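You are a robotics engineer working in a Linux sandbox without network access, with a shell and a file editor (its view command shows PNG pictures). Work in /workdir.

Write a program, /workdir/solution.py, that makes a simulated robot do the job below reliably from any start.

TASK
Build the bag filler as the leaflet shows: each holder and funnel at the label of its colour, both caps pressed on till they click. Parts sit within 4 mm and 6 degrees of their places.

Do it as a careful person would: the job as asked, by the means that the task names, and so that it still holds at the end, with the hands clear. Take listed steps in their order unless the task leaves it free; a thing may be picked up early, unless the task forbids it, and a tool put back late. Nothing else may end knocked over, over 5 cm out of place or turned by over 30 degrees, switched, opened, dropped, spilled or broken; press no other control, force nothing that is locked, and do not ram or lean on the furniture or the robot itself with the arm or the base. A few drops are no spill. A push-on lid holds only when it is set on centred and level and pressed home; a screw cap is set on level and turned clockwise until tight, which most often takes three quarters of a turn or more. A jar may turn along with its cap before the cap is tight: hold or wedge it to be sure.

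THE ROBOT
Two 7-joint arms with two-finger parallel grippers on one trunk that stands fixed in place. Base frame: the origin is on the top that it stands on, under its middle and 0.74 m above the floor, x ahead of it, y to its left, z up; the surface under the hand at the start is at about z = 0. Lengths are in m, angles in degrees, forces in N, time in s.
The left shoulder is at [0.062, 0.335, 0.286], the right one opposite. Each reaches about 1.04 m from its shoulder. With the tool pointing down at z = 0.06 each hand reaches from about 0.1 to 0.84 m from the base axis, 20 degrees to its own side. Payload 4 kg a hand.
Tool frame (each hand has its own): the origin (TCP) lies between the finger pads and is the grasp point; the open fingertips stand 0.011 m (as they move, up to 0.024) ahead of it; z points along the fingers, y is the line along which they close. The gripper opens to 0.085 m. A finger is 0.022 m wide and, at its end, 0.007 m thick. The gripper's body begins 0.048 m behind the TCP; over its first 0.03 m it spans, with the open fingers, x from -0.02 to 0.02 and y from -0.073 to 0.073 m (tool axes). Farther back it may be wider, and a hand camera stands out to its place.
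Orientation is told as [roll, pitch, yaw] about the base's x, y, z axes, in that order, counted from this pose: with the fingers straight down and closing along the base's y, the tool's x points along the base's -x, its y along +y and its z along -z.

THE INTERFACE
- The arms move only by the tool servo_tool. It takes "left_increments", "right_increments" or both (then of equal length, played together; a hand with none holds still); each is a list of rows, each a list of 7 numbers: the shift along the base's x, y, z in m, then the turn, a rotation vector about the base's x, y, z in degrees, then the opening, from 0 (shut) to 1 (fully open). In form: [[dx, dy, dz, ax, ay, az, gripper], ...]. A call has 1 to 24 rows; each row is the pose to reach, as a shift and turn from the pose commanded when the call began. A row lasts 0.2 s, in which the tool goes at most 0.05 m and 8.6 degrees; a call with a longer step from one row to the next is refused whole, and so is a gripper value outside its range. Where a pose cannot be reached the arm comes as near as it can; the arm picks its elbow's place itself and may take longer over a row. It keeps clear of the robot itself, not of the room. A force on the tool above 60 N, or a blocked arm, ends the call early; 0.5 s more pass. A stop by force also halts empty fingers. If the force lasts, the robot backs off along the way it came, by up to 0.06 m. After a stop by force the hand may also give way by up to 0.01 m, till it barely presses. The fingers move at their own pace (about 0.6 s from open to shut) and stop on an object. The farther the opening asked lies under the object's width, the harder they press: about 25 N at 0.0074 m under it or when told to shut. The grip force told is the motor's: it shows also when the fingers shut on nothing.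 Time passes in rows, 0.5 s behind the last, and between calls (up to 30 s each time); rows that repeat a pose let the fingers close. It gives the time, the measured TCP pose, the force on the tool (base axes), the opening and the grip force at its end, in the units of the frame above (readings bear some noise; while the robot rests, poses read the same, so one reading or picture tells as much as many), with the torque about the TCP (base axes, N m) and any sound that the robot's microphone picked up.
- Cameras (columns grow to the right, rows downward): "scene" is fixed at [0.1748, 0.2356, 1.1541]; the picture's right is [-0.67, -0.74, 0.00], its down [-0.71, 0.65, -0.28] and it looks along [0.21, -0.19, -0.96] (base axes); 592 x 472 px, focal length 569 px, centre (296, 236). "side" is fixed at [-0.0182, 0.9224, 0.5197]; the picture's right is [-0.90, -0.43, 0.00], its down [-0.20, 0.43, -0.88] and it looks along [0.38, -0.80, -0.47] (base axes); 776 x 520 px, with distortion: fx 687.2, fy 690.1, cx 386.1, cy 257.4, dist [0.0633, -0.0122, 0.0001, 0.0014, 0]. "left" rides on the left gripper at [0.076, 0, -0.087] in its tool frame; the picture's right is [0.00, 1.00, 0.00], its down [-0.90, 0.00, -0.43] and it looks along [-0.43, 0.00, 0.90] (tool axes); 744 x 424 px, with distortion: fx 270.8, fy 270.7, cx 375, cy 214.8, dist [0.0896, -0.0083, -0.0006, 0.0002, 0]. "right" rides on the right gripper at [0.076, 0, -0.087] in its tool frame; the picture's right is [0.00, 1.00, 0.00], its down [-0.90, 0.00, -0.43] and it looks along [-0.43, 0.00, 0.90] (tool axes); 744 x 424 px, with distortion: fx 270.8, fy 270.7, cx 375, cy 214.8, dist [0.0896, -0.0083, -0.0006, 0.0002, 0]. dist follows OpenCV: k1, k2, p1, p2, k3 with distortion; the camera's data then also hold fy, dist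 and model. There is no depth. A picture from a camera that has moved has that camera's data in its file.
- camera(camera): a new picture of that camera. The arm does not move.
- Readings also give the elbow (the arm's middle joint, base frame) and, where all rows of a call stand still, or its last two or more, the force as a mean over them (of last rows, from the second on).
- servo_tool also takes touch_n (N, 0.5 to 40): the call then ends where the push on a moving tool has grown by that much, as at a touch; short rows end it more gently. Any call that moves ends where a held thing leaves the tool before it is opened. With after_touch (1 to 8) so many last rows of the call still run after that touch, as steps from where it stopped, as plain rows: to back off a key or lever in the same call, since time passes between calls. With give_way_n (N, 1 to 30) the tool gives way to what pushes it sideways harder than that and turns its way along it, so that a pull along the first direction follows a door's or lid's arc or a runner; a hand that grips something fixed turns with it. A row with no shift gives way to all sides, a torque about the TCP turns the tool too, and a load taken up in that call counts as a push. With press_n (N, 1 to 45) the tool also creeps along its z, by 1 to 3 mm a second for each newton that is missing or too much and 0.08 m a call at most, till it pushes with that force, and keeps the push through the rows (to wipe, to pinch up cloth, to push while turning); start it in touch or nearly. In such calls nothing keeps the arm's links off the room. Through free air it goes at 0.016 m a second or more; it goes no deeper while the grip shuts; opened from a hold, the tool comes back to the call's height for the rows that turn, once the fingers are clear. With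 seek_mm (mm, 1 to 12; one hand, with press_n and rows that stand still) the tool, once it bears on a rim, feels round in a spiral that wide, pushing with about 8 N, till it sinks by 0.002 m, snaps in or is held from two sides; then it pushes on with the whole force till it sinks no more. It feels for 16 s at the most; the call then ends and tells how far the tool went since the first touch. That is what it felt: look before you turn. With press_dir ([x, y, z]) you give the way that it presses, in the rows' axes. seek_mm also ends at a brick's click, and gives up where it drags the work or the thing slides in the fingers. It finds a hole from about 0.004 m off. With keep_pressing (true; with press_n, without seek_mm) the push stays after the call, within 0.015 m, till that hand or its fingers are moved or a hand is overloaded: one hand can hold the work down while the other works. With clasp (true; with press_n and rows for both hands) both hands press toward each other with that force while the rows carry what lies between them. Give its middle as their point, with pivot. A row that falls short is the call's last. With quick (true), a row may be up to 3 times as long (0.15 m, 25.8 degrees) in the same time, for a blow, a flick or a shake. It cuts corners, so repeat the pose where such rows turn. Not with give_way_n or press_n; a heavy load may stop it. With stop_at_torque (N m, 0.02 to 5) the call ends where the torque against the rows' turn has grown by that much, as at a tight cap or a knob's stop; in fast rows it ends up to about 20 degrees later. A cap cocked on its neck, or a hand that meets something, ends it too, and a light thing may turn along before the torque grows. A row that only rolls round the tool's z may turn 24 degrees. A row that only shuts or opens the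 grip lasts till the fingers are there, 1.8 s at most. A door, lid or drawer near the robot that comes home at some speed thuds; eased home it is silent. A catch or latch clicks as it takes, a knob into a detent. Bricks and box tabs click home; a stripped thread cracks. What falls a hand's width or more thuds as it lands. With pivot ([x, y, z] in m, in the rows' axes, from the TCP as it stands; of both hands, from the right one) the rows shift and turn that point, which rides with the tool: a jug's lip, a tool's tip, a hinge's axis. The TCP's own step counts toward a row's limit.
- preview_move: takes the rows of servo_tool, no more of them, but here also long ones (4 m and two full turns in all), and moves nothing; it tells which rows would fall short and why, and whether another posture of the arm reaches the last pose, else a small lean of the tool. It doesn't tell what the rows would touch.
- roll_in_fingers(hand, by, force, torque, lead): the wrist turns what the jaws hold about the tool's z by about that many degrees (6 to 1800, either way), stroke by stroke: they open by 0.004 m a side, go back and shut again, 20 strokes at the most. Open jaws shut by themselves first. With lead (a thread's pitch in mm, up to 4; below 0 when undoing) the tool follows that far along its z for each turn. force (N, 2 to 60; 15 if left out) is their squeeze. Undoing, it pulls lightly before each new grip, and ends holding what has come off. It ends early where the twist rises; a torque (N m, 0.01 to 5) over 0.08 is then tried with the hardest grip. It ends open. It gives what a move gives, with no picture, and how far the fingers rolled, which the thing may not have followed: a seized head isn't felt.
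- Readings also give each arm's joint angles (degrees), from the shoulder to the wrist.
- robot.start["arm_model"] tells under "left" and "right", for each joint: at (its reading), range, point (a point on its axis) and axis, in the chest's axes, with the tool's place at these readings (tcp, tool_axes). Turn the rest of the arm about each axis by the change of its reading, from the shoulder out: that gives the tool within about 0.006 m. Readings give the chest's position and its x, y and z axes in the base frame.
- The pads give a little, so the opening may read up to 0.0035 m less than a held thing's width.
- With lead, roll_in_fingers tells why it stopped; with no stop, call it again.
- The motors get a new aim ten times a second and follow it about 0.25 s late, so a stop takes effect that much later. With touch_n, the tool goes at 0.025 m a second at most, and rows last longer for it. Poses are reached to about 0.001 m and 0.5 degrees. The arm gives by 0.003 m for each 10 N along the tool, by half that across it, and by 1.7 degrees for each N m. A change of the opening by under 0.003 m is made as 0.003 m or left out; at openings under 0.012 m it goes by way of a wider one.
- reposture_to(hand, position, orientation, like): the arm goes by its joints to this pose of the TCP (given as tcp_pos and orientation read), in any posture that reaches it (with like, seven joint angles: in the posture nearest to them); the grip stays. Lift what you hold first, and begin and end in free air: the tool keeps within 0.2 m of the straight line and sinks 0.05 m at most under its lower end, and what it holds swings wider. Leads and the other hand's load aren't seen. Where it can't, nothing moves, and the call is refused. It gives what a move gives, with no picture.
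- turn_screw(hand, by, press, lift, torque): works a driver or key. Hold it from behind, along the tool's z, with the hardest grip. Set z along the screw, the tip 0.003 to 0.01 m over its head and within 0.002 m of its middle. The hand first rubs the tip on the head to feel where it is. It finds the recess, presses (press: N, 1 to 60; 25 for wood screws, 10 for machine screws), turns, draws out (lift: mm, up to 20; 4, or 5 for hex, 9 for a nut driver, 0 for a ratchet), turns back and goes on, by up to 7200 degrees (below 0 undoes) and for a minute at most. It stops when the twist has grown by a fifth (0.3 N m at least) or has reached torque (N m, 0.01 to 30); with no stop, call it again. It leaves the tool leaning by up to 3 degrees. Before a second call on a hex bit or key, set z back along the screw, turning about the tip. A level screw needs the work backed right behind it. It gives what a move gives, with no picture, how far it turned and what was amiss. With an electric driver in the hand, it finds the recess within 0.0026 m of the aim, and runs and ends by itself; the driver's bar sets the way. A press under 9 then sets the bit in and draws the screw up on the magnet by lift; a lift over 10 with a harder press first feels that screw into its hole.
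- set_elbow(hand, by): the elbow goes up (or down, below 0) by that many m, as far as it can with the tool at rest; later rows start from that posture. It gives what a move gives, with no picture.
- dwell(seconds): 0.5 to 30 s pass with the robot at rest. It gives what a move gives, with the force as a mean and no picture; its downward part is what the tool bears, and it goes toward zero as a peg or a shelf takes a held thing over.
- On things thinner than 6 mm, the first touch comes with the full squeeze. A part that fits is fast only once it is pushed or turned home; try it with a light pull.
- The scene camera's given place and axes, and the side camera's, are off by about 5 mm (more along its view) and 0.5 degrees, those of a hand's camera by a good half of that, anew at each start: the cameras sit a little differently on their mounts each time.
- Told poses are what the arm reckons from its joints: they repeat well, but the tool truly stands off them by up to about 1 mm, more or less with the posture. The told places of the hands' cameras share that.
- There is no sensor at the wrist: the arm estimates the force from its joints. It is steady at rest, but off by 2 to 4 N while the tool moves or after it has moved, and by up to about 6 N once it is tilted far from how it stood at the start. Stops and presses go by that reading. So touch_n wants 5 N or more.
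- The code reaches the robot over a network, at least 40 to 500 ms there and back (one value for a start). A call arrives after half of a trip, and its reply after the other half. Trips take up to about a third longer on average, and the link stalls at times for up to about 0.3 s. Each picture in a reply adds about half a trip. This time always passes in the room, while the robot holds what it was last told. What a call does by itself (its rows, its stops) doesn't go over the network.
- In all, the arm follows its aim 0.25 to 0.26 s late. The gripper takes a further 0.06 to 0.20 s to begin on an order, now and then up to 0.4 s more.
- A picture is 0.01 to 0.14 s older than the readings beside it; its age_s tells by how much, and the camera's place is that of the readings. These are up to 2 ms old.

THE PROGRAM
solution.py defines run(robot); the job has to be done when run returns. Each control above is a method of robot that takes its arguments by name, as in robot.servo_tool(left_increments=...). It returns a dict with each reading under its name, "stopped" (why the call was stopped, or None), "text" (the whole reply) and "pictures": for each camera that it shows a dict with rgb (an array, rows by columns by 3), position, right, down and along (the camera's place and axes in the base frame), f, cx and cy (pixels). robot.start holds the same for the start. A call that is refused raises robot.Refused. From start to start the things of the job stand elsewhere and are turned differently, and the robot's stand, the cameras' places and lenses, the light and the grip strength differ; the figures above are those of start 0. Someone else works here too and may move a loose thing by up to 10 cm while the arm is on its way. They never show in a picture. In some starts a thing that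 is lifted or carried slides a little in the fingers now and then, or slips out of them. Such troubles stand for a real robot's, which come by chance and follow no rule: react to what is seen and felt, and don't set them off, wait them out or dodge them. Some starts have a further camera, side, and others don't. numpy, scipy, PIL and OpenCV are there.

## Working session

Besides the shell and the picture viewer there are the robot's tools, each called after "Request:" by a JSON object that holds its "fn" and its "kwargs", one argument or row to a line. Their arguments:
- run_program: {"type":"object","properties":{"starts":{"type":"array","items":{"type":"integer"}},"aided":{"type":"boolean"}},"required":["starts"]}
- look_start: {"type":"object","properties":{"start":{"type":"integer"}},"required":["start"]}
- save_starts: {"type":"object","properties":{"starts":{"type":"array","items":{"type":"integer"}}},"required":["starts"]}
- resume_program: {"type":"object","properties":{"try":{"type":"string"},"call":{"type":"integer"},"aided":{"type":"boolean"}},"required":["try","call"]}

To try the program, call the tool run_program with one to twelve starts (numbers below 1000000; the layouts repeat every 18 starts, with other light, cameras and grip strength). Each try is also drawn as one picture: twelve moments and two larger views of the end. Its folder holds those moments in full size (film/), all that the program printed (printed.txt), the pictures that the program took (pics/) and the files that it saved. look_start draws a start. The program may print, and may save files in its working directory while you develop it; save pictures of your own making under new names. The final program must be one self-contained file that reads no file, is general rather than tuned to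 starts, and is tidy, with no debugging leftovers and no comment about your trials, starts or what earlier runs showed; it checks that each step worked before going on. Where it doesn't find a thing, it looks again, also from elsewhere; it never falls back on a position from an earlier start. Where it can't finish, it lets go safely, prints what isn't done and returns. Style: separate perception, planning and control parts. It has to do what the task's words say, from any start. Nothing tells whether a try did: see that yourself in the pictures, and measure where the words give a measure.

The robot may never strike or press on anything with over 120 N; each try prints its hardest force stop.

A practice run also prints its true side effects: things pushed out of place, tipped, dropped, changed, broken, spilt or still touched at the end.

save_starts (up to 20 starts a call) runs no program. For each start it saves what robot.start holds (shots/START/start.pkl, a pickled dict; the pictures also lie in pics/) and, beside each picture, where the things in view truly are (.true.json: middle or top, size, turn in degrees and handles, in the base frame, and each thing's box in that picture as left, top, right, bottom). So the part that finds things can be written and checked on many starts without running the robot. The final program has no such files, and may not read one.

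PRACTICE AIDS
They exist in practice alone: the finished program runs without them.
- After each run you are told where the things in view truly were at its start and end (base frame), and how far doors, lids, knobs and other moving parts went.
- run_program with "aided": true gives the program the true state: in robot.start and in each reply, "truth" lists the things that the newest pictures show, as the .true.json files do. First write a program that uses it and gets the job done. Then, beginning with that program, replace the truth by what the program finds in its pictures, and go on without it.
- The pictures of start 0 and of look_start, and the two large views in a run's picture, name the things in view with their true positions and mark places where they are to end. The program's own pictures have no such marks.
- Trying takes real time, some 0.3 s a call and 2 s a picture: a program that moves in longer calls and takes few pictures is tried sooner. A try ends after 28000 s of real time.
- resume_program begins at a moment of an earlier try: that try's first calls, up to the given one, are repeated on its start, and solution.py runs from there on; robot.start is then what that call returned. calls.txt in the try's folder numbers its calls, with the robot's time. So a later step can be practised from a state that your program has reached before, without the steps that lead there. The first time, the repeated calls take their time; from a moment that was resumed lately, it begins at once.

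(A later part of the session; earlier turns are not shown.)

```bash
cd /workdir; cat src/32_scene.py
```

```text
# ======================================================================================================
# Perception: the state of the job
# ======================================================================================================

RESTING = stiffness((0.01, 0.01, 0.0002, 0.3, 0.3, 10))
STANDING = stiffness((0.005, 0.005, 0.0002, 0.1, 0.1, 2))
SET_DOWN = stiffness((0.003, 0.003, 0.001, 2, 2, 3))
DOUBTFUL = 0.27
SEATED_METRES, SEATED_DEGREES = 0.003, 4.0


@dataclass(eq=False)
class Slot:
    """A place in the filler: its pose on the base, how far its part goes in, and the slot whose part takes it.
    A part that has to be pressed home is let go that much short of its place."""
    name: str
    kind: Kind
    colour: str
    pose: np.ndarray
    depth: float
    host: "Slot" = None
    short: float = 0.0

    def takes(self, thing):
        return (thing.kind, thing.colour) == (self.kind, self.colour)


def leaflet_steps(colours):
    """The slots, step by step as the leaflet fills them, for labels of these colours."""
    stations = [(x / 1000, colour) for x, colour in zip(STATIONS, colours)]
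    ends = [(x / 1000, name) for x, name in zip(ENDS, ("first", "second"))]
    holders = [Slot(f"{colour} holder", HOLDER, colour, shift(x, 0, 0.018), 0.008) for x, colour in stations]
    uprights = [Slot(f"{name} upright", UPRIGHT, "brown", shift(x, 0, 0.006), 0.02) for x, name in ends]
    deck = Slot("deck", DECK, "", shift(z=0.124), 0.022)
    caps = [Slot(f"{name} cap", CAP, "black", shift(x, 0, 0.134), 0.007, deck, 0.005) for x, name in ends]
    funnels = [Slot(f"{colour} funnel", FUNNEL, colour, shift(x, 0, 0.09), 0.044, deck) for x, colour in stations]
    stoppers = [Slot(f"stopper of the {funnel.name}", STOPPER, "white", funnel.pose @ shift(z=0.031), 0.016, funnel)
                for funnel in funnels]
    return [holders, uprights, [deck], caps, funnels, stoppers]


def spins(kind):
    """The turns about its own axis that leave a thing looking the same."""
    return np.array([turn(Z, degrees) for degrees in range(0, 360, kind.period or 15)])


def misfit(thing, pose):
    """How far the thing is from a pose, in m and in degrees, whatever its spin."""
    local = inverse(pose) @ thing.pose
    period = thing.kind.period
    spin = abs((heading(local[:, 0]) + period / 2) % period - period / 2) if period else 0
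    return np.linalg.norm(thing.middle - carry(pose, thing.shape.middle)), max(angle_between(local[:3, 2], Z), spin)


def rested(thing):
    """The thing set level, and down on the table or a board, where it nearly is so."""
    lean = angle_between(thing.pose[:3, 2], Z)
    if lean < 4:
        thing.pose = thing.turned(lean * unit(np.cross(thing.pose[:3, 2], Z))).pose
    lowest = carry(thing.pose, thing.shape.corners)[:, 2].min()
    drop = min(lowest, lowest - BOARD_TOP, key=abs)
    if abs(drop) < 0.003:
        thing.pose = shift(z=-drop) @ thing.pose
    return thing


def followed(thing, views, belief, others, reach=0.006):
    """The thing as the views show it near its pose, and how well they bear it out."""
    seen = thing.at(scan(thing, views, square_of_shifts(X, Y, reach, 0.001))[1])
    plain = fit(thing.at(thing.pose), views, belief, others, (4, 3, 2, 2))
    seen = likeliest([plain, fit(seen, views, belief, others, (4, 3, 2, 2), thing.pose)], views, others)
    return support(seen, views, others), seen


def seen_in_hand(thing, view, downs):
    """The held thing as the view shows it: as it was gripped, else slid along one of the downs, else turned too."""
    axes, pads = view.tool[:3, :3], shift(*view.tool[:3, 3])
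    across = axes[:, 1]

    def slid(direction, distance):
        along = unit(direction - across * (direction @ across))
        belief = stiffness((0.00007, 0.001, 0.002, 0.2, 0.2, 0.2), np.column_stack([np.cross(across, along), across, along]))
        return fit(thing.at(shift(*distance * along) @ thing.pose), [view], belief, reaches=(3, 2, 2))

    shifts = square_of_shifts(axes[:, 0], axes[:, 2], 0.018, 0.001)
    turned = sorted((scan(thing.at(pads @ turn(across, pitch) @ inverse(pads) @ thing.pose), [view], shifts)
                     for pitch in range(-40, 41, 4)), key=itemgetter(0))[-3:]
    rivals = {0.0: [slid(np.cross(across, thing.middle - view.eye), 0)],
              0.05: [slid(down, distance) for down in downs for distance in np.arange(0.003, 0.02, 0.002)],
              0.22: [fit(thing.at(pose), [view], stiffness((0.005, 0.001, 0.003, 0.4, 4, 0.4), axes)) for _, pose in turned]}
    best = {doubt: likeliest(guesses, [view]) for doubt, guesses in rivals.items()}
    return best[max(best, key=lambda doubt: max(support(best[doubt], [view]) - doubt, DOUBTFUL))]


class Scene:
    """Where everything is, as far as the pictures have shown it."""

    def __init__(self, room, base, views):
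        self.room, self.base = room, base
        self.steps = leaflet_steps(label_colours(base, views)[1])
        self.slots = [slot for step in self.steps for slot in step]
        self.loose, self.seated, self.fixtures, self.alarms = [], {}, [], Counter()
        self.find_fixtures(views)

    @property
    def things(self):
        return [self.base, *self.fixtures, *self.loose, *self.seated.values()]

    def others(self, thing):
        return [other for other in self.things if other is not thing]

    def part_in(self, slot):
        return Thing(slot.kind, self.base.pose @ slot.pose, slot.colour)

    def move_base(self, pose):
        for part in self.seated.values():
            part.pose = pose @ inverse(self.base.pose) @ part.pose
        self.base.pose = pose

    def open_slots(self):
        """The empty slots of the first step that has any."""
        return next(filter(None, ([slot for slot in step if slot not in self.seated] for step in self.steps)), [])

    def next_parts(self):
        """Pairs of a loose thing and an open slot that takes it."""
        return [(thing, slot) for slot in self.open_slots() for thing in self.loose if slot.takes(thing)]

    def missing(self):
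        """How many parts of each kind and colour are neither in their slots nor known elsewhere."""
        wanted = Counter((slot.kind, slot.colour) for slot in self.slots if slot not in self.seated)
        return wanted - Counter((thing.kind, thing.colour) for thing in self.loose)

    def is_gone(self, thing, views):
        """Whether the views show the thing's place well, and not the thing."""
        views, others = nearest_views(views, thing.middle, 4) if views else [], self.others(thing)
        if edge_evidence(thing, views, others)[1] < 25 or support(thing, views, others) > DOUBTFUL:
            return False
        return followed(thing, views, RESTING, others, 0.003)[0] < LIKELY

    def shows(self, thing, view, belief, least=LIKELY):
        """The thing as the view shows it near its pose; None if it isn't there, or seems another way round."""
        others = self.others(thing)
        score, seen = followed(thing, [view], belief, others)
        rivals = [fit(rival, [view], belief, others) for rival in seen.flipped() if thing.kind is HOLDER and not thing.examined]
        return seen if score > least and likeliest([seen, *rivals], [view], others) is seen else None

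    def still_has(self, thing, view, reach, least=LIKELY):
        """Whether the view shows the loose thing that near its pose. It then takes the new pose."""
        seen = self.shows(thing, view, RESTING, least)
        if seen is None or misfit(seen, thing.pose)[0] > reach:
            return False
        thing.pose = seen.pose
        return True

    def goal(self, slot):
        """The slot's part where it is to be let go."""
        return Thing(slot.kind, shift(z=slot.short) @ self.base.pose @ slot.pose, slot.colour)

    def locate(self, slot, view, held):
        """The slot's goal, going by the view of what takes its part or else of what bears that; None if neither shows."""
        bearer, score = slot, 0
        while score < LIKELY:
            if bearer is None:
                return None
            bearer = bearer.host
            host = self.seated.get(bearer, self.base)
            score, seen = followed(host, [view], STANDING, [*self.others(host), held])
        if host is self.base:
            self.move_base(seen.pose)
            return self.goal(slot)
        host.pose = seen.pose
        return self.goal(slot).at(shift(z=slot.short) @ levelled(host.pose @ inverse(bearer.pose) @ slot.pose))

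    def is_in(self, thing, slot):
        metres, degrees = misfit(thing, self.part_in(slot).pose)
        return slot.takes(thing) and metres < SEATED_METRES + slot.short and degrees < SEATED_DEGREES * (2 if slot.short else 1)

    def sits_in(self, thing, slot, view):
        """Whether the view shows the thing, which was just set there, in the slot."""
        seen = self.shows(thing, view, SET_DOWN)
        thing.pose = (seen or thing).pose
        return seen is not None and self.is_in(thing, slot)

    def seat(self, thing, slot):
        self.loose.remove(thing)
        self.seated[slot] = self.part_in(slot)

    def find_fixtures(self, views):
        boards = [fit(Thing(kind, pose), views, FLAT, [self.base])
                  for kind in BOARDS for pose in flat_guesses(kind, BOARD_TOP, views)[:1]]
        self.fixtures = [*boards, find_leaflet(views, self.room)]

    def refit(self, views):
        """Sets the poses right after the cameras' mounts have been."""
        for thing in self.loose:
            rested(fit(thing, nearest_views(views, thing.middle, 6), others=self.things))
        for thing in self.fixtures:
            fit(thing, views, FLAT, [self.base])

    def revise(self, views, anyhow=True):
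        """Forgets the parts that the views show to be gone, and looks in them for all that are missing."""
        if self.base.doubted or self.is_gone(self.base, views):
            base = find_base(views)
            self.base.doubted = base is None
            self.move_base((base or self.base).pose)
        self.loose = [thing for thing in self.loose if not self.is_gone(thing, views)]
        self.seated = {slot: part for slot, part in self.seated.items() if not self.is_gone(part, views)}
        for part in self.seated.values():
            part.doubted = False
        for slot in self.open_slots() if anyhow else []:
            if self.missing()[slot.kind, slot.colour]:
                self.find_at(slot, views)
        missing = self.missing()
        for kind, colour in sorted(missing, key=lambda part: (DECK, UPRIGHT, FUNNEL, HOLDER, CAP, STOPPER).index(part[0])):
            found = [find_deck(views, self.things)] if kind is DECK else \
                find_loose(kind, colour, missing[kind, colour], views, self.things, self.room, anyhow)
            self.loose += [rested(thing) for thing in found if thing]

    def find_at(self, slot, views):
        """Looks for a missing part that has fallen into its slot, or nearly so."""
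        goal, things = self.goal(slot), self.things
        views = nearest_views(views, goal.middle, 6)
        if views and not any(accounts_for(thing, goal.middle) for thing in self.loose):
            guesses = [fit(guess, views, others=things, reaches=WIDE) for guess in (leaned(goal, views[:4]), goal)]
            thing = likeliest(guesses, views, things)
            if support(thing, views, things) > LIKELY:
                thing.doubted = True
                self.loose.append(thing)

    def notice(self, view, but=None):
        """Doubts the parts that the view doesn't show in their places, each twice at most; whether there are any."""
        gone = [thing for thing in (*self.loose, *self.seated.values()) if thing is not but and self.alarms[thing] < 2
                and np.linalg.norm(thing.middle - view.eye) < 0.36 and self.is_gone(thing, [view])]
        self.alarms.update(gone)
        for thing in gone:
            thing.doubted = True
        return bool(gone)

    def identify(self, thing, views):
        """Works out anew, from close views, how a loose thing rests. It is forgotten if they don't show it."""
        others, seen = self.others(thing), thing
        if views:
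            guesses = [fit(thing.at(thing.pose), views, others=others, reaches=WIDE)]
            if thing.colour:
                guesses += resting_near(thing.kind, thing.colour, thing.middle, views, others, 0.012)
                if max(support(guess, views, others) for guess in guesses) < SURE:
                    guesses += tumbled_near(thing.kind, thing.colour, thing.middle, views, others)
            seen = likeliest(guesses, views, others)
            rivals = [fit(rival.at(scan(rival, views, cube_of_shifts(0.004, 0.001))[1]), views, others=others)
                      for rival in seen.flipped()]
            seen = likeliest([seen, *rivals], views, others, toll=0.5)
        thing.pose, thing.examined, thing.doubted = rested(seen).pose, True, False
        if support(seen, views, others) < LIKELY:
            self.loose.remove(thing)
```

```bash
cd /workdir; cat src/70_job.py
```

```text
# ======================================================================================================
# Control: looking and getting about
# ======================================================================================================

SURVEY = {
    "right": [(0.42, -0.34, 180), (0.42, -0.14, 180), (0.42, 0.06, 180), (0.28, 0.02, 180), (0.28, -0.16, 180),
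              (0.28, -0.36, 180), (0.33, -0.36, 90), (0.33, -0.2, 90), (0.33, -0.04, 90)],
    "left": [(0.42, 0.2, 180), (0.42, 0.45, 180), (0.42, 0.68, 180), (0.28, 0.7, 180), (0.28, 0.48, 180),
             (0.28, 0.24, 180), (0.33, 0.22, 270), (0.33, 0.4, 270), (0.33, 0.58, 270)]}
SURVEY_SHIFTS = ((0, 0, 0), (-0.04, -0.08, 35), (0.07, 0.08, -35))


class Scout:
    """Takes the hands through free air, and keeps the scene up to date from their cameras."""

    def __init__(self, robot):
        self.link = Link(robot)
        self.hands = {name: Hand(self.link, name) for name in HANDS}
        self.mounts = {name: np.eye(4) for name in HANDS}
        self.room = read_room([View(robot.start["pictures"][name], self.mounts[name], FULL_OPENING) for name in HANDS])
        self.scene, self.survey_shifts = None, itertools.cycle(SURVEY_SHIFTS)

    def look(self, hand):
        picture = self.link.robot.camera(camera=hand.name)["pictures"][hand.name]
        return View(picture, self.mounts[hand.name], hand.opening)

    def space(self, hand, wary=False):
        """The hand's obstacles. When wary, they cover the whole table as high as a missing part may stand."""
        idle = self.hands[other_hand(hand.name)]
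        solids = self.room.solids + idle.arm.solids(idle.posture)
        if self.scene is None:
            solids += self.room.unseen(UPRIGHT.shape.high[2]) + self.room.unseen_leaflet
        else:
            solids += solids_of(self.scene.things, rough_solids)
            if wary and self.scene.missing():
                solids += self.room.unseen(max(kind.shape.high[2] for kind, _ in self.scene.missing()))
        riders = gripper_spheres(hand.opening)
        return Space(hand.arm, solids, np.vstack([riders, load_spheres(hand.load)]) if hand.load else riders)

    def park(self, hand):
        return hand.travel(self.space(hand, wary=True), PARKED[hand.name])

    def alone(self, name):
        """That hand, with the other arm out of its way."""
        hand, idle = self.hands[name], self.hands[other_hand(name)]
        if not (self.park(idle) or self.park(hand) and self.park(idle)):
            raise Setback(f"the {idle.name} arm found no way back")
        return hand

    def go(self, hand, goal, onward=()):
        if not hand.travel(self.space(hand), goal, onward):
            raise Setback(f"the {hand.name} arm found no way")

    def views_from(self, name, choices):
        """For each list of tool poses, a view from the first that the hand can get to."""
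        hand, views = self.alone(name), []
        for poses in choices:
            space = self.space(hand, wary=True)
            free = sphere_gaps(space.solids, poses, space.riders) > TRAVEL_GAP
            if any(hand.travel(space, pose) for pose in itertools.compress(poses, free)):
                views.append(self.look(hand))
        return views

    def nearer_hand(self, place):
        return min(HANDS, key=lambda name: np.linalg.norm(self.hands[name].arm.shoulder - place))

    def views_of(self, target, distances, bearings=(-50, 50), name=None):
        """Views of a place from several sides, by default with the nearer hand. Bearing 0 looks out from its shoulder."""
        name = name or self.nearer_hand(target)
        outward = heading(target - self.hands[name].arm.shoulder)
        return self.views_from(name, [viewpoints(target, distances, outward + bearing) for bearing in bearings])

    def survey(self):
        """Views of the whole table, each time from other places."""
        dx, dy, turned = next(self.survey_shifts)
        return [view for name, stations in SURVEY.items() for view in self.views_from(name, [
            [shift(x + dx, y + dy, z) @ turn(Z, yaw + turned) @ TOOL_DOWN for z in (0.21, 0.25, 0.29)]
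            for x, y, yaw in stations])]

    def explore(self):
        """Finds the room, the base, the cameras' true mounts and all parts."""
        views, mounts, base = [], list(self.mounts.values()), None
        for _ in SURVEY_SHIFTS:
            if base is None:
                views += self.survey()
                base = find_base(views)
        if base is None:
            raise Defeat("the base is nowhere to be seen")
        self.room = read_room(views)
        calibrate(base, views, mounts)
        self.scene = Scene(self.room, base, views)
        self.scene.revise(views, anyhow=False)
        views += [view for name in HANDS for view in self.views_of(base.middle, (0.2, 0.24, 0.28), (-80, 0, 80), name)]
        calibrate(base, views, mounts, (0.006, 0.002))
        self.scene.refit(views)
        self.search(views)

    def look_round(self, place):
        """Revises the scene from views round the place, and gives them."""
        views = self.views_of(place * [1, 1, 0], (0.25, 0.29, 0.33, 0.38), (-75, 0, 75))
        self.scene.revise(views)
        return views

    def look_over(self):
        """Revises the scene from views of the filler from all round, and gives them."""
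        middle = self.scene.base.middle + 0.1 * Z
        views = [view for name in HANDS for view in self.views_of(middle, (0.24, 0.28, 0.32), (-70, 40), name)]
        self.scene.revise(views)
        return views

    def search(self, views):
        """Settles all doubts, and adds views of the whole table to those given for as long as something is missing."""
        for surveys_left in range(len(SURVEY_SHIFTS), -1, -1):
            for _ in range(3):
                doubted = [thing for thing in self.scene.loose if thing.doubted]
                views += [view for thing in doubted for view in self.inspect(thing)]
                if doubted:
                    self.scene.revise(views)
            if not self.scene.missing() and not self.scene.base.doubted:
                return
            if surveys_left:
                views += self.survey()
                self.scene.revise(views)
        raise Defeat(f"the {next(iter(self.scene.missing()), (BASE,))[0].name} is nowhere to be seen")

    def inspect(self, thing):
        """Has a close look, from all round, at how a loose thing rests, and gives the views."""
        views, first = [], self.nearer_hand(thing.middle)
        for name in (first, other_hand(first)):
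            if len(views) < 3:
                views += self.views_of(thing.middle, (0.16, 0.19, 0.23, 0.28), (-130, -45, 45, 130), name)
        self.scene.identify(thing, views)
        return views


# ======================================================================================================
# Control: taking and setting parts
# ======================================================================================================

SQUEEZE, TOUCH, ENTRY_HEIGHT = 0.008, 6.0, 0.006


class Fitter:
    """Carries out moves, and checks each part of them."""

    def __init__(self, scout):
        self.scout, self.scene = scout, scout.scene

    def shove(self, shove):
        hand, thing = self.scout.alone(shove.hand), shove.thing
        hand.set_opening(0)
        self.scout.go(hand, shove.hover, [shove.start, shove.end])
        hand.move(shove.hover)
        thing.doubted = True
        if not hand.feel(shove.start, 0.005, TOUCH):
            hand.feel(shove.end, 0.005, 1.5 * TOUCH)
            thing.pose = shift(*(hand.pose - shove.start)[:2, 3]) @ thing.pose
            hand.feel(shove.start, 0.005, 2 * TOUCH)
        hand.move(hand.aim @ shift(z=-apart(shove.hover, hand.aim)[0]))

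    def transfer(self, transfer):
        hand = self.scout.alone(transfer.taking.hand)
        self.take(hand, transfer.taking)
        self.put(hand, transfer.setting, transfer.slot)

    def take(self, hand, stance):
        thing = stance.thing
        self.scout.go(hand, stance.hover, [stance.tool, stance.above])
        hand.set_opening(stance.opening)
        view = self.scout.look(hand)
        self._expect(thing, self.scene.still_has(thing, view, 0.006), "is not as it was seen before")
        if self.scene.notice(view, but=thing):
            raise Setback(f"something near the {thing.kind.name} seems to have been moved")
        hand.move(stance.hover)
        try:
            self._grasp(hand, stance)
        except Setback:
            self._let_go(hand, stance)
            raise
        hand.move(stance.above)

    def _grasp(self, hand, stance):
        thing, width = stance.thing, stance.grip.width
        hand.feel(stance.tool, 0.005, TOUCH)
        self._expect(thing, hand.is_at(stance.tool, 0.003), "can't be reached with the fingers")
        self._expect(thing, self.scene.still_has(thing, self.scout.look(hand), 0.003, DOUBTFUL), "isn't between the fingers")
        hand.set_opening(max(width - SQUEEZE, 0))
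        self._expect(thing, -0.0045 < hand.opening - width < 0.003, "has not been gripped properly")
        x, _, z = carry(inverse(stance.tool), hand.pose[:3, 3])
        self._expect(thing, not hand.feel(shift(z=0.012) @ hand.aim, 0.004, 2 * TOUCH) or hand.opening < width - 0.0055,
                     "doesn't come free")
        self.scene.loose.remove(thing)
        grip = Grip(stance.grip.tool @ shift(x, 0, z), width)
        hand.load = Load(thing, grip, replace(stance, grip=grip, thing=thing.at(thing.pose)))

    @staticmethod
    def _expect(thing, condition, otherwise):
        if not condition:
            thing.doubted = True
            raise Setback(f"the {thing.kind.name} {otherwise}")

    def _let_go(self, hand, stance):
        hand.load = None
        hand.set_opening(stance.opening)
        clear = shift(*stance.back) @ hand.aim
        if hand.feel(shift(*0.02 * unit(stance.back)) @ hand.aim, 0.005, 2 * TOUCH):
            hand.set_opening(min(stance.opening + 0.008, FULL_OPENING))
        hand.move(clear)

    def _lined_up(self, hand, stance, slot):
        """The stance, set right for how the load sits in the fingers and, given a slot, for where that is."""
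        view, load = self.scout.look(hand), hand.load
        downs = [-Z, -hand.pose[:3, :3] @ load.origin.tool[2, :3]]
        held = seen_in_hand(load.thing.at(hand.pose @ inverse(load.origin.grip.tool)), view,
                            downs[:1 + (angle_between(*downs) > 10)])
        grip = load.grip = Grip(inverse(held.pose) @ hand.pose, load.grip.width)
        goal = self.scene.locate(slot, view, held) if slot else stance.thing
        if goal is None:
            raise Setback(f"the place for the {slot.name} is not where it was", stance.thing.middle)
        lined = replace(stance, grip=grip, thing=goal)
        dx, dy, dz = lined.tool[:3, 3] - stance.tool[:3, 3]
        if np.hypot(dx, dy) < 0.006 and dz > -0.008 and apart(lined.tool, stance.tool)[1] < 5:
            return lined
        fresh = Planner(self.scene).setting(hand.name, grip, goal)
        if fresh is None:
            raise Setback(f"the {goal.kind.name} has moved too far in the fingers")
        hand.move(shift(z=max(fresh.above[2, 3] - hand.aim[2, 3], 0.005)) @ hand.aim)
        self.scout.go(hand, fresh.above, [fresh.tool, fresh.hover])
        return fresh

    def put(self, hand, stance, slot=None):
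        thing, sighted = hand.load.thing, slot
        if slot and slot.kind is DECK:
            if not any(hand.travel(self.scout.space(hand), stance.above @ shift(y=aside)) for aside in (0.07, -0.07)):
                raise Setback("the base can't be seen past the deck")
            stance, sighted = self._lined_up(hand, stance, slot), None
        self.scout.go(hand, stance.above, [stance.tool, stance.hover])
        stance = self._lined_up(hand, stance, sighted)
        if slot:
            stance = self._insert(hand, stance, slot, sighted)
        else:
            self._lower(hand, stance, 0)
        self._release(hand, stance, stance.thing.pose)
        if slot:
            self.confirm(hand, thing, slot)
        else:
            thing.doubted = not self.scene.still_has(thing, self.scout.look(hand), 0.006)

    def _release(self, hand, stance, pose):
        """Lets go of the load, which stays at that pose but is doubted till it has been seen there."""
        thing = hand.load.thing
        thing.pose, thing.examined, thing.doubted = pose, False, True
        self.scene.loose.append(thing)
        self._let_go(hand, stance)

    @staticmethod
    def _lower(hand, stance, depth):
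        """Lowers the load till it rests on something; how far above its goal that is."""
        hand.move(shift(z=depth + ENTRY_HEIGHT) @ stance.tool)
        hand.feel(shift(z=-0.01) @ stance.tool, 0.002, TOUCH)
        return hand.pose[2, 3] - stance.tool[2, 3]

    def _insert(self, hand, stance, slot, sighted):
        """Lowers the load into the slot; where it lands on the rim, the hand feels round for the way in."""
        for spiral in (3, 5, 5):
            hand.move(shift(z=slot.depth + ENTRY_HEIGHT) @ stance.tool)
            stance = self._lined_up(hand, stance, sighted)
            if self._lower(hand, stance, slot.depth) > SEATED_METRES:
                hand.press(9, seek_mm=spiral)
            if hand.pose[2, 3] - stance.tool[2, 3] < min(slot.depth / 2, 0.008):
                return stance
            hand.feel(shift(z=stance.tool[2, 3] + slot.depth + ENTRY_HEIGHT - hand.aim[2, 3]) @ hand.aim, 0.004, 2 * TOUCH)
        raise Setback(f"the {slot.name} would not go in")

    def confirm(self, hand, thing, slot):
        """Sees that the thing sits in the slot."""
        view = self.scout.look(hand)
        self._expect(thing, self.scene.sits_in(thing, slot, view), "doesn't sit right in its place")
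        self.scene.notice(view, but=thing)
        self.seat(thing, slot, [hand.name, other_hand(hand.name)])

    def seat(self, thing, slot, names):
        """Counts the thing as in its place; a cap only once one of the hands has pressed it home."""
        if slot.short:
            planner, cap = Planner(self.scene, [thing]), thing.at(levelled(thing.pose))
            stance = next(filter(None, (planner.setting(name, FINGERTIPS_OVER_CAP, cap, 10) for name in names)), None)
            self._expect(thing, stance and self._press_home(stance, self.scene.part_in(slot)), "would not click on")
        self.scene.seat(thing, slot)

    def _press_home(self, stance, seated):
        """Presses on a cap with the shut fingertips; whether it clicked, or is home already."""
        hand = self.scout.alone(stance.hand)
        self.scout.go(hand, stance.hover, [stance.tool])
        hand.set_opening(0)
        hand.move(stance.tool)
        hand.snapped = False
        hand.feel(shift(z=-2 * PRESS_RUN) @ stance.tool, 0.002, TOUCH)
        hand.press(24)
        if not hand.snapped:
            hand.press(40)
        height = hand.pose[2, 3] - (seated.pose @ FINGERTIPS_OVER_CAP.tool)[2, 3] + PRESS_RUN
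        hand.move(stance.hover)
        return hand.snapped or abs(height) < 0.001

    def unload(self, hand):
        """Sets what the hand holds back where it was taken, or else at a free spot, or else down as it is."""
        load, planner = hand.load, Planner(self.scene)
        hand.feel(shift(z=0.03) @ hand.aim, 0.005, 2 * TOUCH)
        places = itertools.chain([load.origin.thing], planner.rests(load.thing, hand.name))
        stance = next(filter(None, (planner.setting(hand.name, load.grip, place) for place in places)), None)
        with contextlib.suppress(Setback):
            if stance:
                self.put(hand, stance)
        if hand.load:
            hand.travel(self.scout.space(hand), shift(z=0.03) @ load.origin.above)
            hand.feel(shift(z=-hand.aim[2, 3]) @ hand.aim, 0.005, TOUCH)
            self._release(hand, load.origin, hand.pose @ inverse(load.grip.tool))


# ======================================================================================================
# Control: the job
# ======================================================================================================

MOST_TRIES_A_PART = 12


class Job:
    """Fills the slots step by step, and after a setback goes on from what the cameras then show."""

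    def __init__(self, robot):
        self.scout = Scout(robot)
        self.checked = False

    def make_sure(self, place):
        """Frees the hands, and looks closely at whatever is in doubt, or is next and doesn't simply stand."""
        scene = self.scout.scene
        self.free_hands()
        views = [] if place is None else self.scout.look_round(place)
        if any(part.doubted for part in scene.seated.values()):
            views += self.scout.look_over()
        self.scout.search(views)
        for thing, slot in scene.next_parts():
            if not thing.examined and (thing.pose[2, 2] < 0.995 or scene.is_in(thing, slot)):
                thing.doubted = True
        self.scout.search(views)

    def advance(self, chance):
        """Brings one part into its slot or towards it; when all slots are filled, looks the filler over."""
        scene, fitter = self.scout.scene, Fitter(self.scout)
        if not scene.open_slots():
            self.scout.look_over()
            self.checked = not scene.open_slots()
            return
        for thing, slot in scene.next_parts():
            if scene.is_in(thing, slot):
                fitter.seat(thing, slot, HANDS)
                return
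        move = next_move(scene, chance)
        if move is None:
            for thing, _ in scene.next_parts():
                thing.doubted = True
            raise Setback(f"no way was found to bring the {scene.open_slots()[0].name} to its place")
        (fitter.shove if isinstance(move, Shove) else fitter.transfer)(move)

    def free_hands(self):
        for hand in self.scout.hands.values():
            if hand.load:
                Fitter(self.scout).unload(hand)

    def build(self):
        place, tries, setbacks, most_seated = None, 0, 0, 0
        while not self.checked:
            if tries == MOST_TRIES_A_PART:
                raise Defeat("there have been too many setbacks in a row")
            tries += 1
            try:
                if self.scout.scene is None:
                    self.scout.explore()
                self.make_sure(place)
                self.advance(np.random.default_rng(tries) if setbacks > 1 or tries > 4 else None)
                place = None
            except Setback as setback:
                print(f"Setback: {setback}.")
                place, setbacks = setback.place, setbacks + 1
            if self.scout.scene and len(self.scout.scene.seated) > most_seated:
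                tries, setbacks, most_seated = 0, 0, len(self.scout.scene.seated)

    def finish(self):
        """Lets go, takes the hands out of the way and tells what isn't done."""
        for step in (self.free_hands, *(partial(self.scout.park, hand) for hand in self.scout.hands.values())):
            with contextlib.suppress(Setback):
                step()
        scene = self.scout.scene
        undone = [slot.name for slot in scene.slots if slot not in scene.seated] if scene else ["all parts"]
        print(f"Not in place: {', '.join(undone)}." if undone else "The bag filler is built.")


def run(robot):
    job = Job(robot)
    try:
        job.build()
    except Defeat as defeat:
        print(f"Giving up: {defeat}.")
    job.finish()
```

```bash
cd /workdir; cat src/50_plan.py
```

```text
# ======================================================================================================
# Planning: grasps and transfers
# ======================================================================================================

PARKED = {"left": np.array([-60.0, -12, 0, 124, 0, 68, 0]), "right": np.array([-15.0, -12, 0, 124, 0, 68, 0])}
SIDE_PADDING, LEAST_GAP, TRAVEL_GAP = 0.0018, 0.0012, 0.018
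FINGER_ROOMS = (0.01, 0.006, 0.0035)
MOST_TILT, TILT_UNIT = 68, 20


@dataclass(eq=False)
class Grip:
    """The tool's pose in the frame of the thing that it holds, the thing's width there, and how poor a hold it is."""
    tool: np.ndarray
    width: float
    cost: float = 0.0


def grips_about(point, width, bites, cost=0.0, turned=np.eye(4)):
    """Grips from all round the y axis through a point, the fingertips so far past it (mm; the best first)."""
    return [Grip(shift(*np.divide(point, 1000)) @ turned @ turn(Y, pitch) @ TOOL_DOWN
                 @ shift(z=bite / 1000 - fingertip_lead(width / 1000)), width / 1000, cost + 0.4 * rank)
            for rank, bite in enumerate(bites) for pitch in range(-165, 181, 15)]


GRIPS = {
    HOLDER: grips_about((0, 0, 26), 36, (-4, -10, -15)) + grips_about((0, 0, 26), 52, (-4, -8), 0.2, turn(Z, 90)),
    UPRIGHT: grips_about((0, 0, 105), 12, (8,), 0, turn(Z, 90)) + grips_about((0, 0, 70), 12, (8,), 1, turn(Z, 90))
    + [grip for z in (100, 72, 45) for grip in grips_about((0, 0, z), 58, (8, 3.5, 0.5, -2), 1.6 - z / 100)],
    DECK: [grip for x in (0, 20, -20, 40, -40) for grip in grips_about((x, 0, 5), 58, (9, 3.5), abs(x) / 30)],
    CAP: grips_about((0, 0, 9), 22.6, (6.5, 4.5, 2.5)) + grips_about((0, 0, 11), 22.6, (2, 0), 1.5)
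    + grips_about((0, 0, 9.5), 19, (7, 3), 1.5, turn(X, 90)),
    FUNNEL: grips_about((0, 0, 75), 58, (11, 6)) + grips_about((0, 0, 72), 58, (2, -1), 1)
    + grips_about((0, 0, 18), 28, (9,), 1),
    STOPPER: grips_about((0, 0, 68.5), 17.8, (8.5, 4)) + grips_about((0, 0, 64), 17.8, (2, 0, -2), 0.8)
    + grips_about((0, 0, 17), 31, (6,), 1.5),
}
PRESS_RUN = 0.008
FINGERTIPS_OVER_CAP = Grip(shift(z=CAP.shape.high[2] + PRESS_RUN + fingertip_lead(0)) @ TOOL_DOWN, 0.0)
POKES = np.array([turn(Z, yaw) @ turn(Y, tilt) @ turn(Z, roll) @ TOOL_DOWN @ shift(z=0.002 - fingertip_lead(0))
                  for tilt in (0, 20, 40, 55) for roll in (0, 90, 180, 270)[:4 if tilt else 1] for yaw in range(0, 360, 30)])
SLOT_TILTS = {HOLDER: 50, UPRIGHT: 62, DECK: 35, CAP: 68, FUNNEL: 62, STOPPER: 62}


@cache
def close_solids(kind):
    """Solids that wrap a thing closely, in its own frame."""
    if kind is LEAFLET:
        return [box((-0.222, 0.222), (-0.168, 0.168), (-0.1, 0.009))]
    solids = []
    for body in kind.shape.bodies:
        for low, high in itertools.pairwise(body.rings):
            layers = np.linspace(low, high, int(abs(high[1] - low[1]) / 0.0045) + 2) if high[0] > low[0] else []
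            for a, b in itertools.pairwise(layers):
                half_x, half_y, corner = np.maximum(a, b)[1:] + SIDE_PADDING
                solids.append(Solid(shift(*body.middle[:2], (a[0] + b[0]) / 2), (half_x, half_y, (b[0] - a[0]) / 2), corner))
    return solids


@cache
def rough_solids(kind):
    """One solid round the whole thing."""
    if kind is LEAFLET:
        return close_solids(kind)
    half = (kind.shape.high - kind.shape.low) / 2
    return [Solid(shift(*kind.shape.middle), tuple(half), 0 if kind.period else half[0])]


def solids_of(things, wrap):
    return [solid.moved(thing.pose) for thing in things for solid in wrap(thing.kind)]


def load_spheres(load):
    """Spheres on the skin of a held thing, in the tool frame."""
    points = load.thing.shape.points
    points = points[np.unique(np.round(points / 0.014), axis=0, return_index=True)[1]]
    return np.insert(carry(inverse(load.grip.tool), points), 3, 0.003, axis=1)


@cache
def working_spheres(opening):
    """The gripper for work at close quarters: exact at the fingertips, with some allowance farther back."""
    return np.vstack([finger_corners(opening), finger_spheres(opening), hand_spheres(opening) + [0, 0, 0, 0.002]])


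def tilts_of(tools):
    return np.degrees(np.arccos(np.clip(-tools[..., 2, 2], -1, 1)))


@dataclass(eq=False)
class Stance:
    """How a hand takes or sets a thing. Empty, it comes from or goes to its hover; loaded, it rises or sinks."""
    hand: str
    grip: Grip
    thing: Thing
    spin: np.ndarray
    cost: float
    opening: float = 0.0
    back: np.ndarray = None
    rise: float = 0.0

    @property
    def tool(self):
        return self.thing.pose @ self.spin @ self.grip.tool

    @property
    def hover(self):
        return shift(*self.back) @ self.tool

    @property
    def above(self):
        return shift(z=self.rise) @ self.tool


@dataclass
class Transfer:
    """One thing, taken and set down in one grip: into a slot or, without one, at a free spot."""
    thing: Thing
    taking: Stance
    setting: Stance
    slot: Slot = None


@dataclass
class Shove:
    """A push with the shut fingertips that slides a thing out of a tight place: the tool's poses, one after another."""
    hand: str
    thing: Thing
    hover: np.ndarray
    start: np.ndarray
    end: np.ndarray


class Planner:
    """Plans for one arm at a time, the other being parked."""

    def __init__(self, scene, without=(), chance=None):
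        self.room, self.chance = scene.room, chance
        self.arms = {hand: Kinematics(hand) for hand in HANDS}
        things = [thing for thing in scene.things if thing not in without]
        self.close = self.room.solids + [arm.column for arm in self.arms.values()] + solids_of(things, close_solids)
        rough = self.room.solids + solids_of(things, rough_solids)
        self.spaces = {hand: Space(self.arms[hand], rough + self.arms[idle].solids(PARKED[idle]), gripper_spheres(0))
                       for hand, idle in itertools.permutations(HANDS)}

    def _drafts(self, hand, thing, grip, most_tilt):
        """The stances in which the closed gripper is clear and the wrist within reach; the cheapest first."""
        turns = spins(thing.kind)
        tools = thing.pose @ turns @ grip.tool
        to_wrist = tools[:, :3, 3] - WRIST_TO_TCP * tools[:, :3, 2] - self.arms[hand].shoulder
        spans, tilts = np.linalg.norm(to_wrist, axis=1), tilts_of(tools)
        chosen = np.flatnonzero((tilts < most_tilt) & (spans > 0.235) & (spans < 0.73))
        if not len(chosen):
            return []
        tools, spheres = tools[chosen], working_spheres(grip.width)
        gaps = distance_to(self.close, spheres_at(tools, spheres), 0.06) - spheres[:, 3]
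        sight = np.linspace((0.015, 0, 0), CAMERA_MOUNT[:3, 3] - 0.08 * Z, 8)
        costs = (tilts[chosen] / TILT_UNIT + 2 * ramp(spans[chosen], 0.66, 0.73) + 0.5 * ramp(spans[chosen], 0.28, 0.235)
                 + 0.3 * (1 - (unit(to_wrist[chosen] * [1, 1, 0]) * tools[:, :3, 0]).sum(1))
                 + ramp(gaps[:, spheres[:, 2] < fingertip_lead(grip.width) - 0.015].min(1), 0.025, 0)
                 + (distance_to(self.close, spheres_at(tools, sight), 0.01).min(1) < 0))
        if self.chance:
            costs += self.chance.uniform(0, 1.5, len(costs))
        return [Stance(hand, grip, thing, turns[chosen[index]], costs[index])
                for index in np.argsort(costs) if gaps[index].min() > LEAST_GAP]

    @staticmethod
    def _way_out(poses, spheres, close, rough, load=np.zeros((0, 4))):
        """The index of the first of the poses, from the fifth on, that is in free air or, by a wall, as free as any,
        and how tight it is there, from 0 to 1. The index is None if the way is barred."""
        gaps = np.minimum(sphere_gaps(rough, poses, np.vstack([spheres, load]))[4:], TRAVEL_GAP + 0.003)
        end = 4 + np.argmax(gaps > gaps.max() - 0.001)
        passable = gaps.max() > -0.012 and sphere_gaps(close, poses[:end + 1], spheres).min() > LEAST_GAP
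        return end if passable else None, ramp(gaps.max(), TRAVEL_GAP, 0.005)

    def _completed(self, stance):
        """The stance with its opening and its ways in and out; None if there are none or the arm can't go them."""
        tool, grip, thing, distances = stance.tool, stance.grip, stance.thing, np.arange(0, 0.2, 0.01)
        space = self.spaces[stance.hand]
        close, rough = self.close + solids_of([thing], close_solids), space.solids + solids_of([thing], rough_solids)
        ways = (-tool[:3, 2], Z, unit(Z + unit((space.arm.shoulder - thing.middle) * [1, 1, 0])))
        for rank, (way, room) in enumerate(itertools.product(ways, FINGER_ROOMS)):
            opening = min(grip.width + 2 * room, FULL_OPENING)
            spheres = working_spheres(opening)
            if sphere_gaps(self.close, [tool], spheres[spheres[:, 3] > 0.004])[0] < room / 3 and room > FINGER_ROOMS[-1]:
                continue
            back, cramped = self._way_out([shift(*distance * way) @ tool for distance in distances], spheres, close, rough)
            if back and cramped < 1:
                break
        else:
            return None
        rise, tight = self._way_out([shift(z=distance) @ tool for distance in distances], working_spheres(grip.width),
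                                    self.close, space.solids, load_spheres(stance))
        if not rise:
            return None
        stance = replace(stance, cost=stance.cost + 0.25 * rank + 3 * (cramped + tight), opening=opening,
                         back=max(distances[back], 0.07) * way, rise=distances[rise])
        return stance if len(space.postures(stance.hover, [tool, stance.above, tool])) else None

    def _best(self, drafts, most_cost=np.inf):
        best = None
        for draft in drafts:
            if draft.cost >= (best.cost if best else most_cost):
                break
            best = min(filter(None, (best, self._completed(draft))), key=attrgetter("cost"), default=None)
        return best

    def setting(self, hand, grip, goal, most_tilt=MOST_TILT):
        """The stance in which the hand sets what it holds at the goal; None if there is none."""
        return self._best(self._drafts(hand, goal, grip, most_tilt))

    def transfer(self, thing, goal, most_tilt=MOST_TILT, hands=HANDS):
        """The cheapest pair of stances that takes the thing to the goal in one grip; None if there is none."""
        def bound(grip):
            return grip.cost + sum(tilts_of(end.pose @ spins(end.kind) @ grip.tool).min() for end in (thing, goal)) / TILT_UNIT

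        best, least = None, np.inf
        for grip, hand in itertools.product(sorted(GRIPS[thing.kind], key=bound), hands):
            settings = bound(grip) < least - 0.3 and self._drafts(hand, goal, grip, most_tilt)
            takings = settings and self._drafts(hand, thing, grip, MOST_TILT)
            taking = takings and self._best(takings, least - grip.cost - settings[0].cost)
            setting = taking and self._best(settings, least - grip.cost - taking.cost)
            if setting:
                best, least = Transfer(thing, taking, setting), grip.cost + taking.cost + setting.cost
        return best

    def _openness(self, spots, hand):
        """How well the hand could work at each of the spots."""
        return (np.minimum(distance_to(self.close, spots + 0.05 * Z), 0.04) + distance_to(self.close, spots + 0.12 * Z)
                - 0.3 * np.abs(np.linalg.norm((spots - self.arms[hand].shoulder)[:, :2], axis=1) - 0.38))

    def free_spots(self, thing, hand, shunned, count=3):
        """Places on the table or a board where the thing has room, well within the hand's reach; the best first."""
        spots = np.vstack([ground_grid(TABLE_XS[::4], TABLE_YS[::4], z).reshape(-1, 3) for z in (0, BOARD_TOP)])
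        reaches = np.linalg.norm((spots - self.arms[hand].shoulder)[:, :2], axis=1)
        spots = spots[self.room.has_table_at(spots) & (spots[:, 0] > 0.12) & (np.abs(reaches - 0.43) < 0.2)]
        spots = spots[np.linalg.norm(spots - shunned, axis=1) > 0.2] if shunned is not None else spots
        radius = np.ptp(thing.shape.corners, axis=0).max() / 2 + 0.012
        patch = square_of_shifts(X, Y, radius, radius / 3)
        patches = spots[:, None] + patch[np.linalg.norm(patch, axis=1) < 1.1 * radius]
        spots = spots[(distance_to(self.close, patches + 0.003 * Z).min(1) > 0.002)
                      & (distance_to(self.close, patches - 0.003 * Z).max(1) < 0)]
        merits = self._openness(spots, hand) - 0.05 * np.linalg.norm(spots - thing.middle, axis=1)
        chosen = []
        for spot in spots[np.argsort(-merits)]:
            if len(chosen) < count and all(np.linalg.norm(spot - other) > 0.08 for other in chosen):
                chosen.append(spot)
        return chosen

    def rests(self, thing, hand, shunned=None):
        """The thing at free spots, with several headings: standing at first, then lying."""
        spots = self.free_spots(thing, hand, shunned)
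        for tip, spot in itertools.product(thing.kind.tips[:2], spots):
            for yaw in range(0, (thing.kind.period or 1) if tip[2, 2] > 0.9 else 360, 45):
                yield thing.at(shift(*spot) @ turn(Z, yaw) @ thing.shape.resting(tip))

    def asides(self, thing, shunned=None):
        """Transfers of the thing to free spots."""
        for hand in sorted(HANDS, key=lambda hand: np.linalg.norm(self.arms[hand].shoulder - thing.middle)):
            if any(self._best(self._drafts(hand, thing, grip, MOST_TILT)) for grip in GRIPS[thing.kind]):
                yield from filter(None, (self.transfer(thing, rest, hands=[hand]) for rest in self.rests(thing, hand, shunned)))

    def towards(self, thing, goal, stops):
        """The first transfer of a way that takes the thing into its slot, at the goal, with so many stops between."""
        if not stops:
            return self.transfer(thing, goal, SLOT_TILTS[thing.kind])
        firsts = itertools.islice(self.asides(thing), 30 if stops == 1 else 3)
        return next((first for first in firsts if self.towards(first.setting.thing, goal, stops - 1)), None)

    def _slides(self, thing, hand):
        """Level shifts of the thing that nothing bars; first those that take it to the most open places."""
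        skin = carry(thing.pose, thing.shape.points[::9]) + 0.002 * Z
        least = min(distance_to(self.close, skin).min(), 0) - 0.002
        slides = []
        for way in map(level_direction, range(0, 360, 15)):
            steps = np.arange(0.01, 0.125, 0.01)[:, None] * way
            free = (distance_to(self.close, skin + steps[:, None]).min(1) > least) & self.room.has_table_at(thing.middle + 2 * steps)
            slides += list(steps[np.logical_and.accumulate(free)][1::3])
        ends = np.reshape(slides, (-1, 3)) + thing.middle * [1, 1, 0]
        merits = self._openness(ends, hand) + 2 * distance_to(self.close, ends + 0.02 * Z, 0.02)
        if self.chance:
            merits += self.chance.uniform(0, 0.03, len(merits))
        return [slides[index] for index in np.argsort(-merits)]

    def shoves(self, thing):
        """Pushes that slide the thing to where it has more room."""
        spheres, own = working_spheres(0), solids_of([thing], close_solids)
        core = carry(thing.pose, thing.shape.core)
        aims = [thing.middle, *core[np.argsort(-np.linalg.norm(core - thing.middle, axis=1))[[0, 4, 8]]]]
        hands = sorted(HANDS, key=lambda hand: np.linalg.norm(self.arms[hand].shoulder - thing.middle))
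        for slide, aim in itertools.product(self._slides(thing, hands[0]), aims):
            tools = shift(*aim[:2], max(aim[2], thing.middle[2])) @ POKES
            tools = tools[sphere_gaps(self.close, tools, spheres) > LEAST_GAP]
            for tool in tools:
                backs = [shift(*-distance * unit(slide)) @ tool for distance in np.arange(0.01, 0.11, 0.003)]
                start = backs[np.argmax(sphere_gaps(own, backs, spheres) > 0.002)]
                hover, end = start @ shift(z=-0.09), shift(*slide + 0.005 * unit(slide)) @ start
                if sphere_gaps(self.close, pose_line(start, end, 0.005, 2), spheres).min() > LEAST_GAP \
                        and sphere_gaps(self.close + own, pose_line(hover, start, 0.005, 2), spheres).min() > LEAST_GAP:
                    yield from (Shove(hand, thing, hover, start, end) for hand in hands
                                if len(self.spaces[hand].postures(hover, [start, end, start])))


def next_move(scene, chance=None):
    """A transfer of a part into an open slot, else on its way there; else a move that gives a part more room."""
    pairs = sorted(scene.next_parts(), key=lambda pair: (
        pair[0].pose[2, 2] < 0.99, np.linalg.norm(pair[0].middle - scene.part_in(pair[1]).middle)))
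    if chance:
        chance.shuffle(pairs)
    for stops, (thing, slot) in itertools.product(range(3), pairs):
        transfer = Planner(scene, [thing], chance).towards(thing, scene.goal(slot), stops)
        if transfer:
            return transfer if stops else replace(transfer, slot=slot)
    for thing, slot in pairs:
        neighbours = sorted((other for other in scene.loose if 0 < np.linalg.norm(other.middle - thing.middle) < 0.2),
                            key=lambda other: np.linalg.norm(other.middle - thing.middle))
        clearings = (move for other in neighbours for move in Planner(scene, [other], chance).asides(other, thing.middle))
        shoves, cleared = Planner(scene, [thing], chance).shoves(thing), Planner(scene, [thing, *neighbours], chance)
        crowded = neighbours and any(cleared.towards(thing, scene.goal(slot), stops) for stops in range(2))
        for move in itertools.chain(*(clearings, shoves)[::1 if crowded else -1]):
            return move
    return None


def other_hand(hand):
    return HANDS[hand == "left"]


def viewpoints(target, distances, bearing):
    """Tool poses from which the hand's camera sees the target, from about that bearing; the best first."""
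    sight = carry(CAMERA_MOUNT @ turn(X, 10), Z) - CAMERA_MOUNT[:3, 3]
    choices = sorted(itertools.product(distances, (0, 20, -20, 40, -40), (10, 0, 25, -15)),
                     key=lambda choice: 300 * choice[0] + abs(choice[1]) + abs(choice[2] - 10))
    return [shift(*target) @ turn(Z, bearing + 180 + aside) @ turn(Y, -lean) @ TOOL_DOWN
            @ shift(*-(CAMERA_MOUNT[:3, 3] + distance * sight)) for distance, aside, lean in choices]
```

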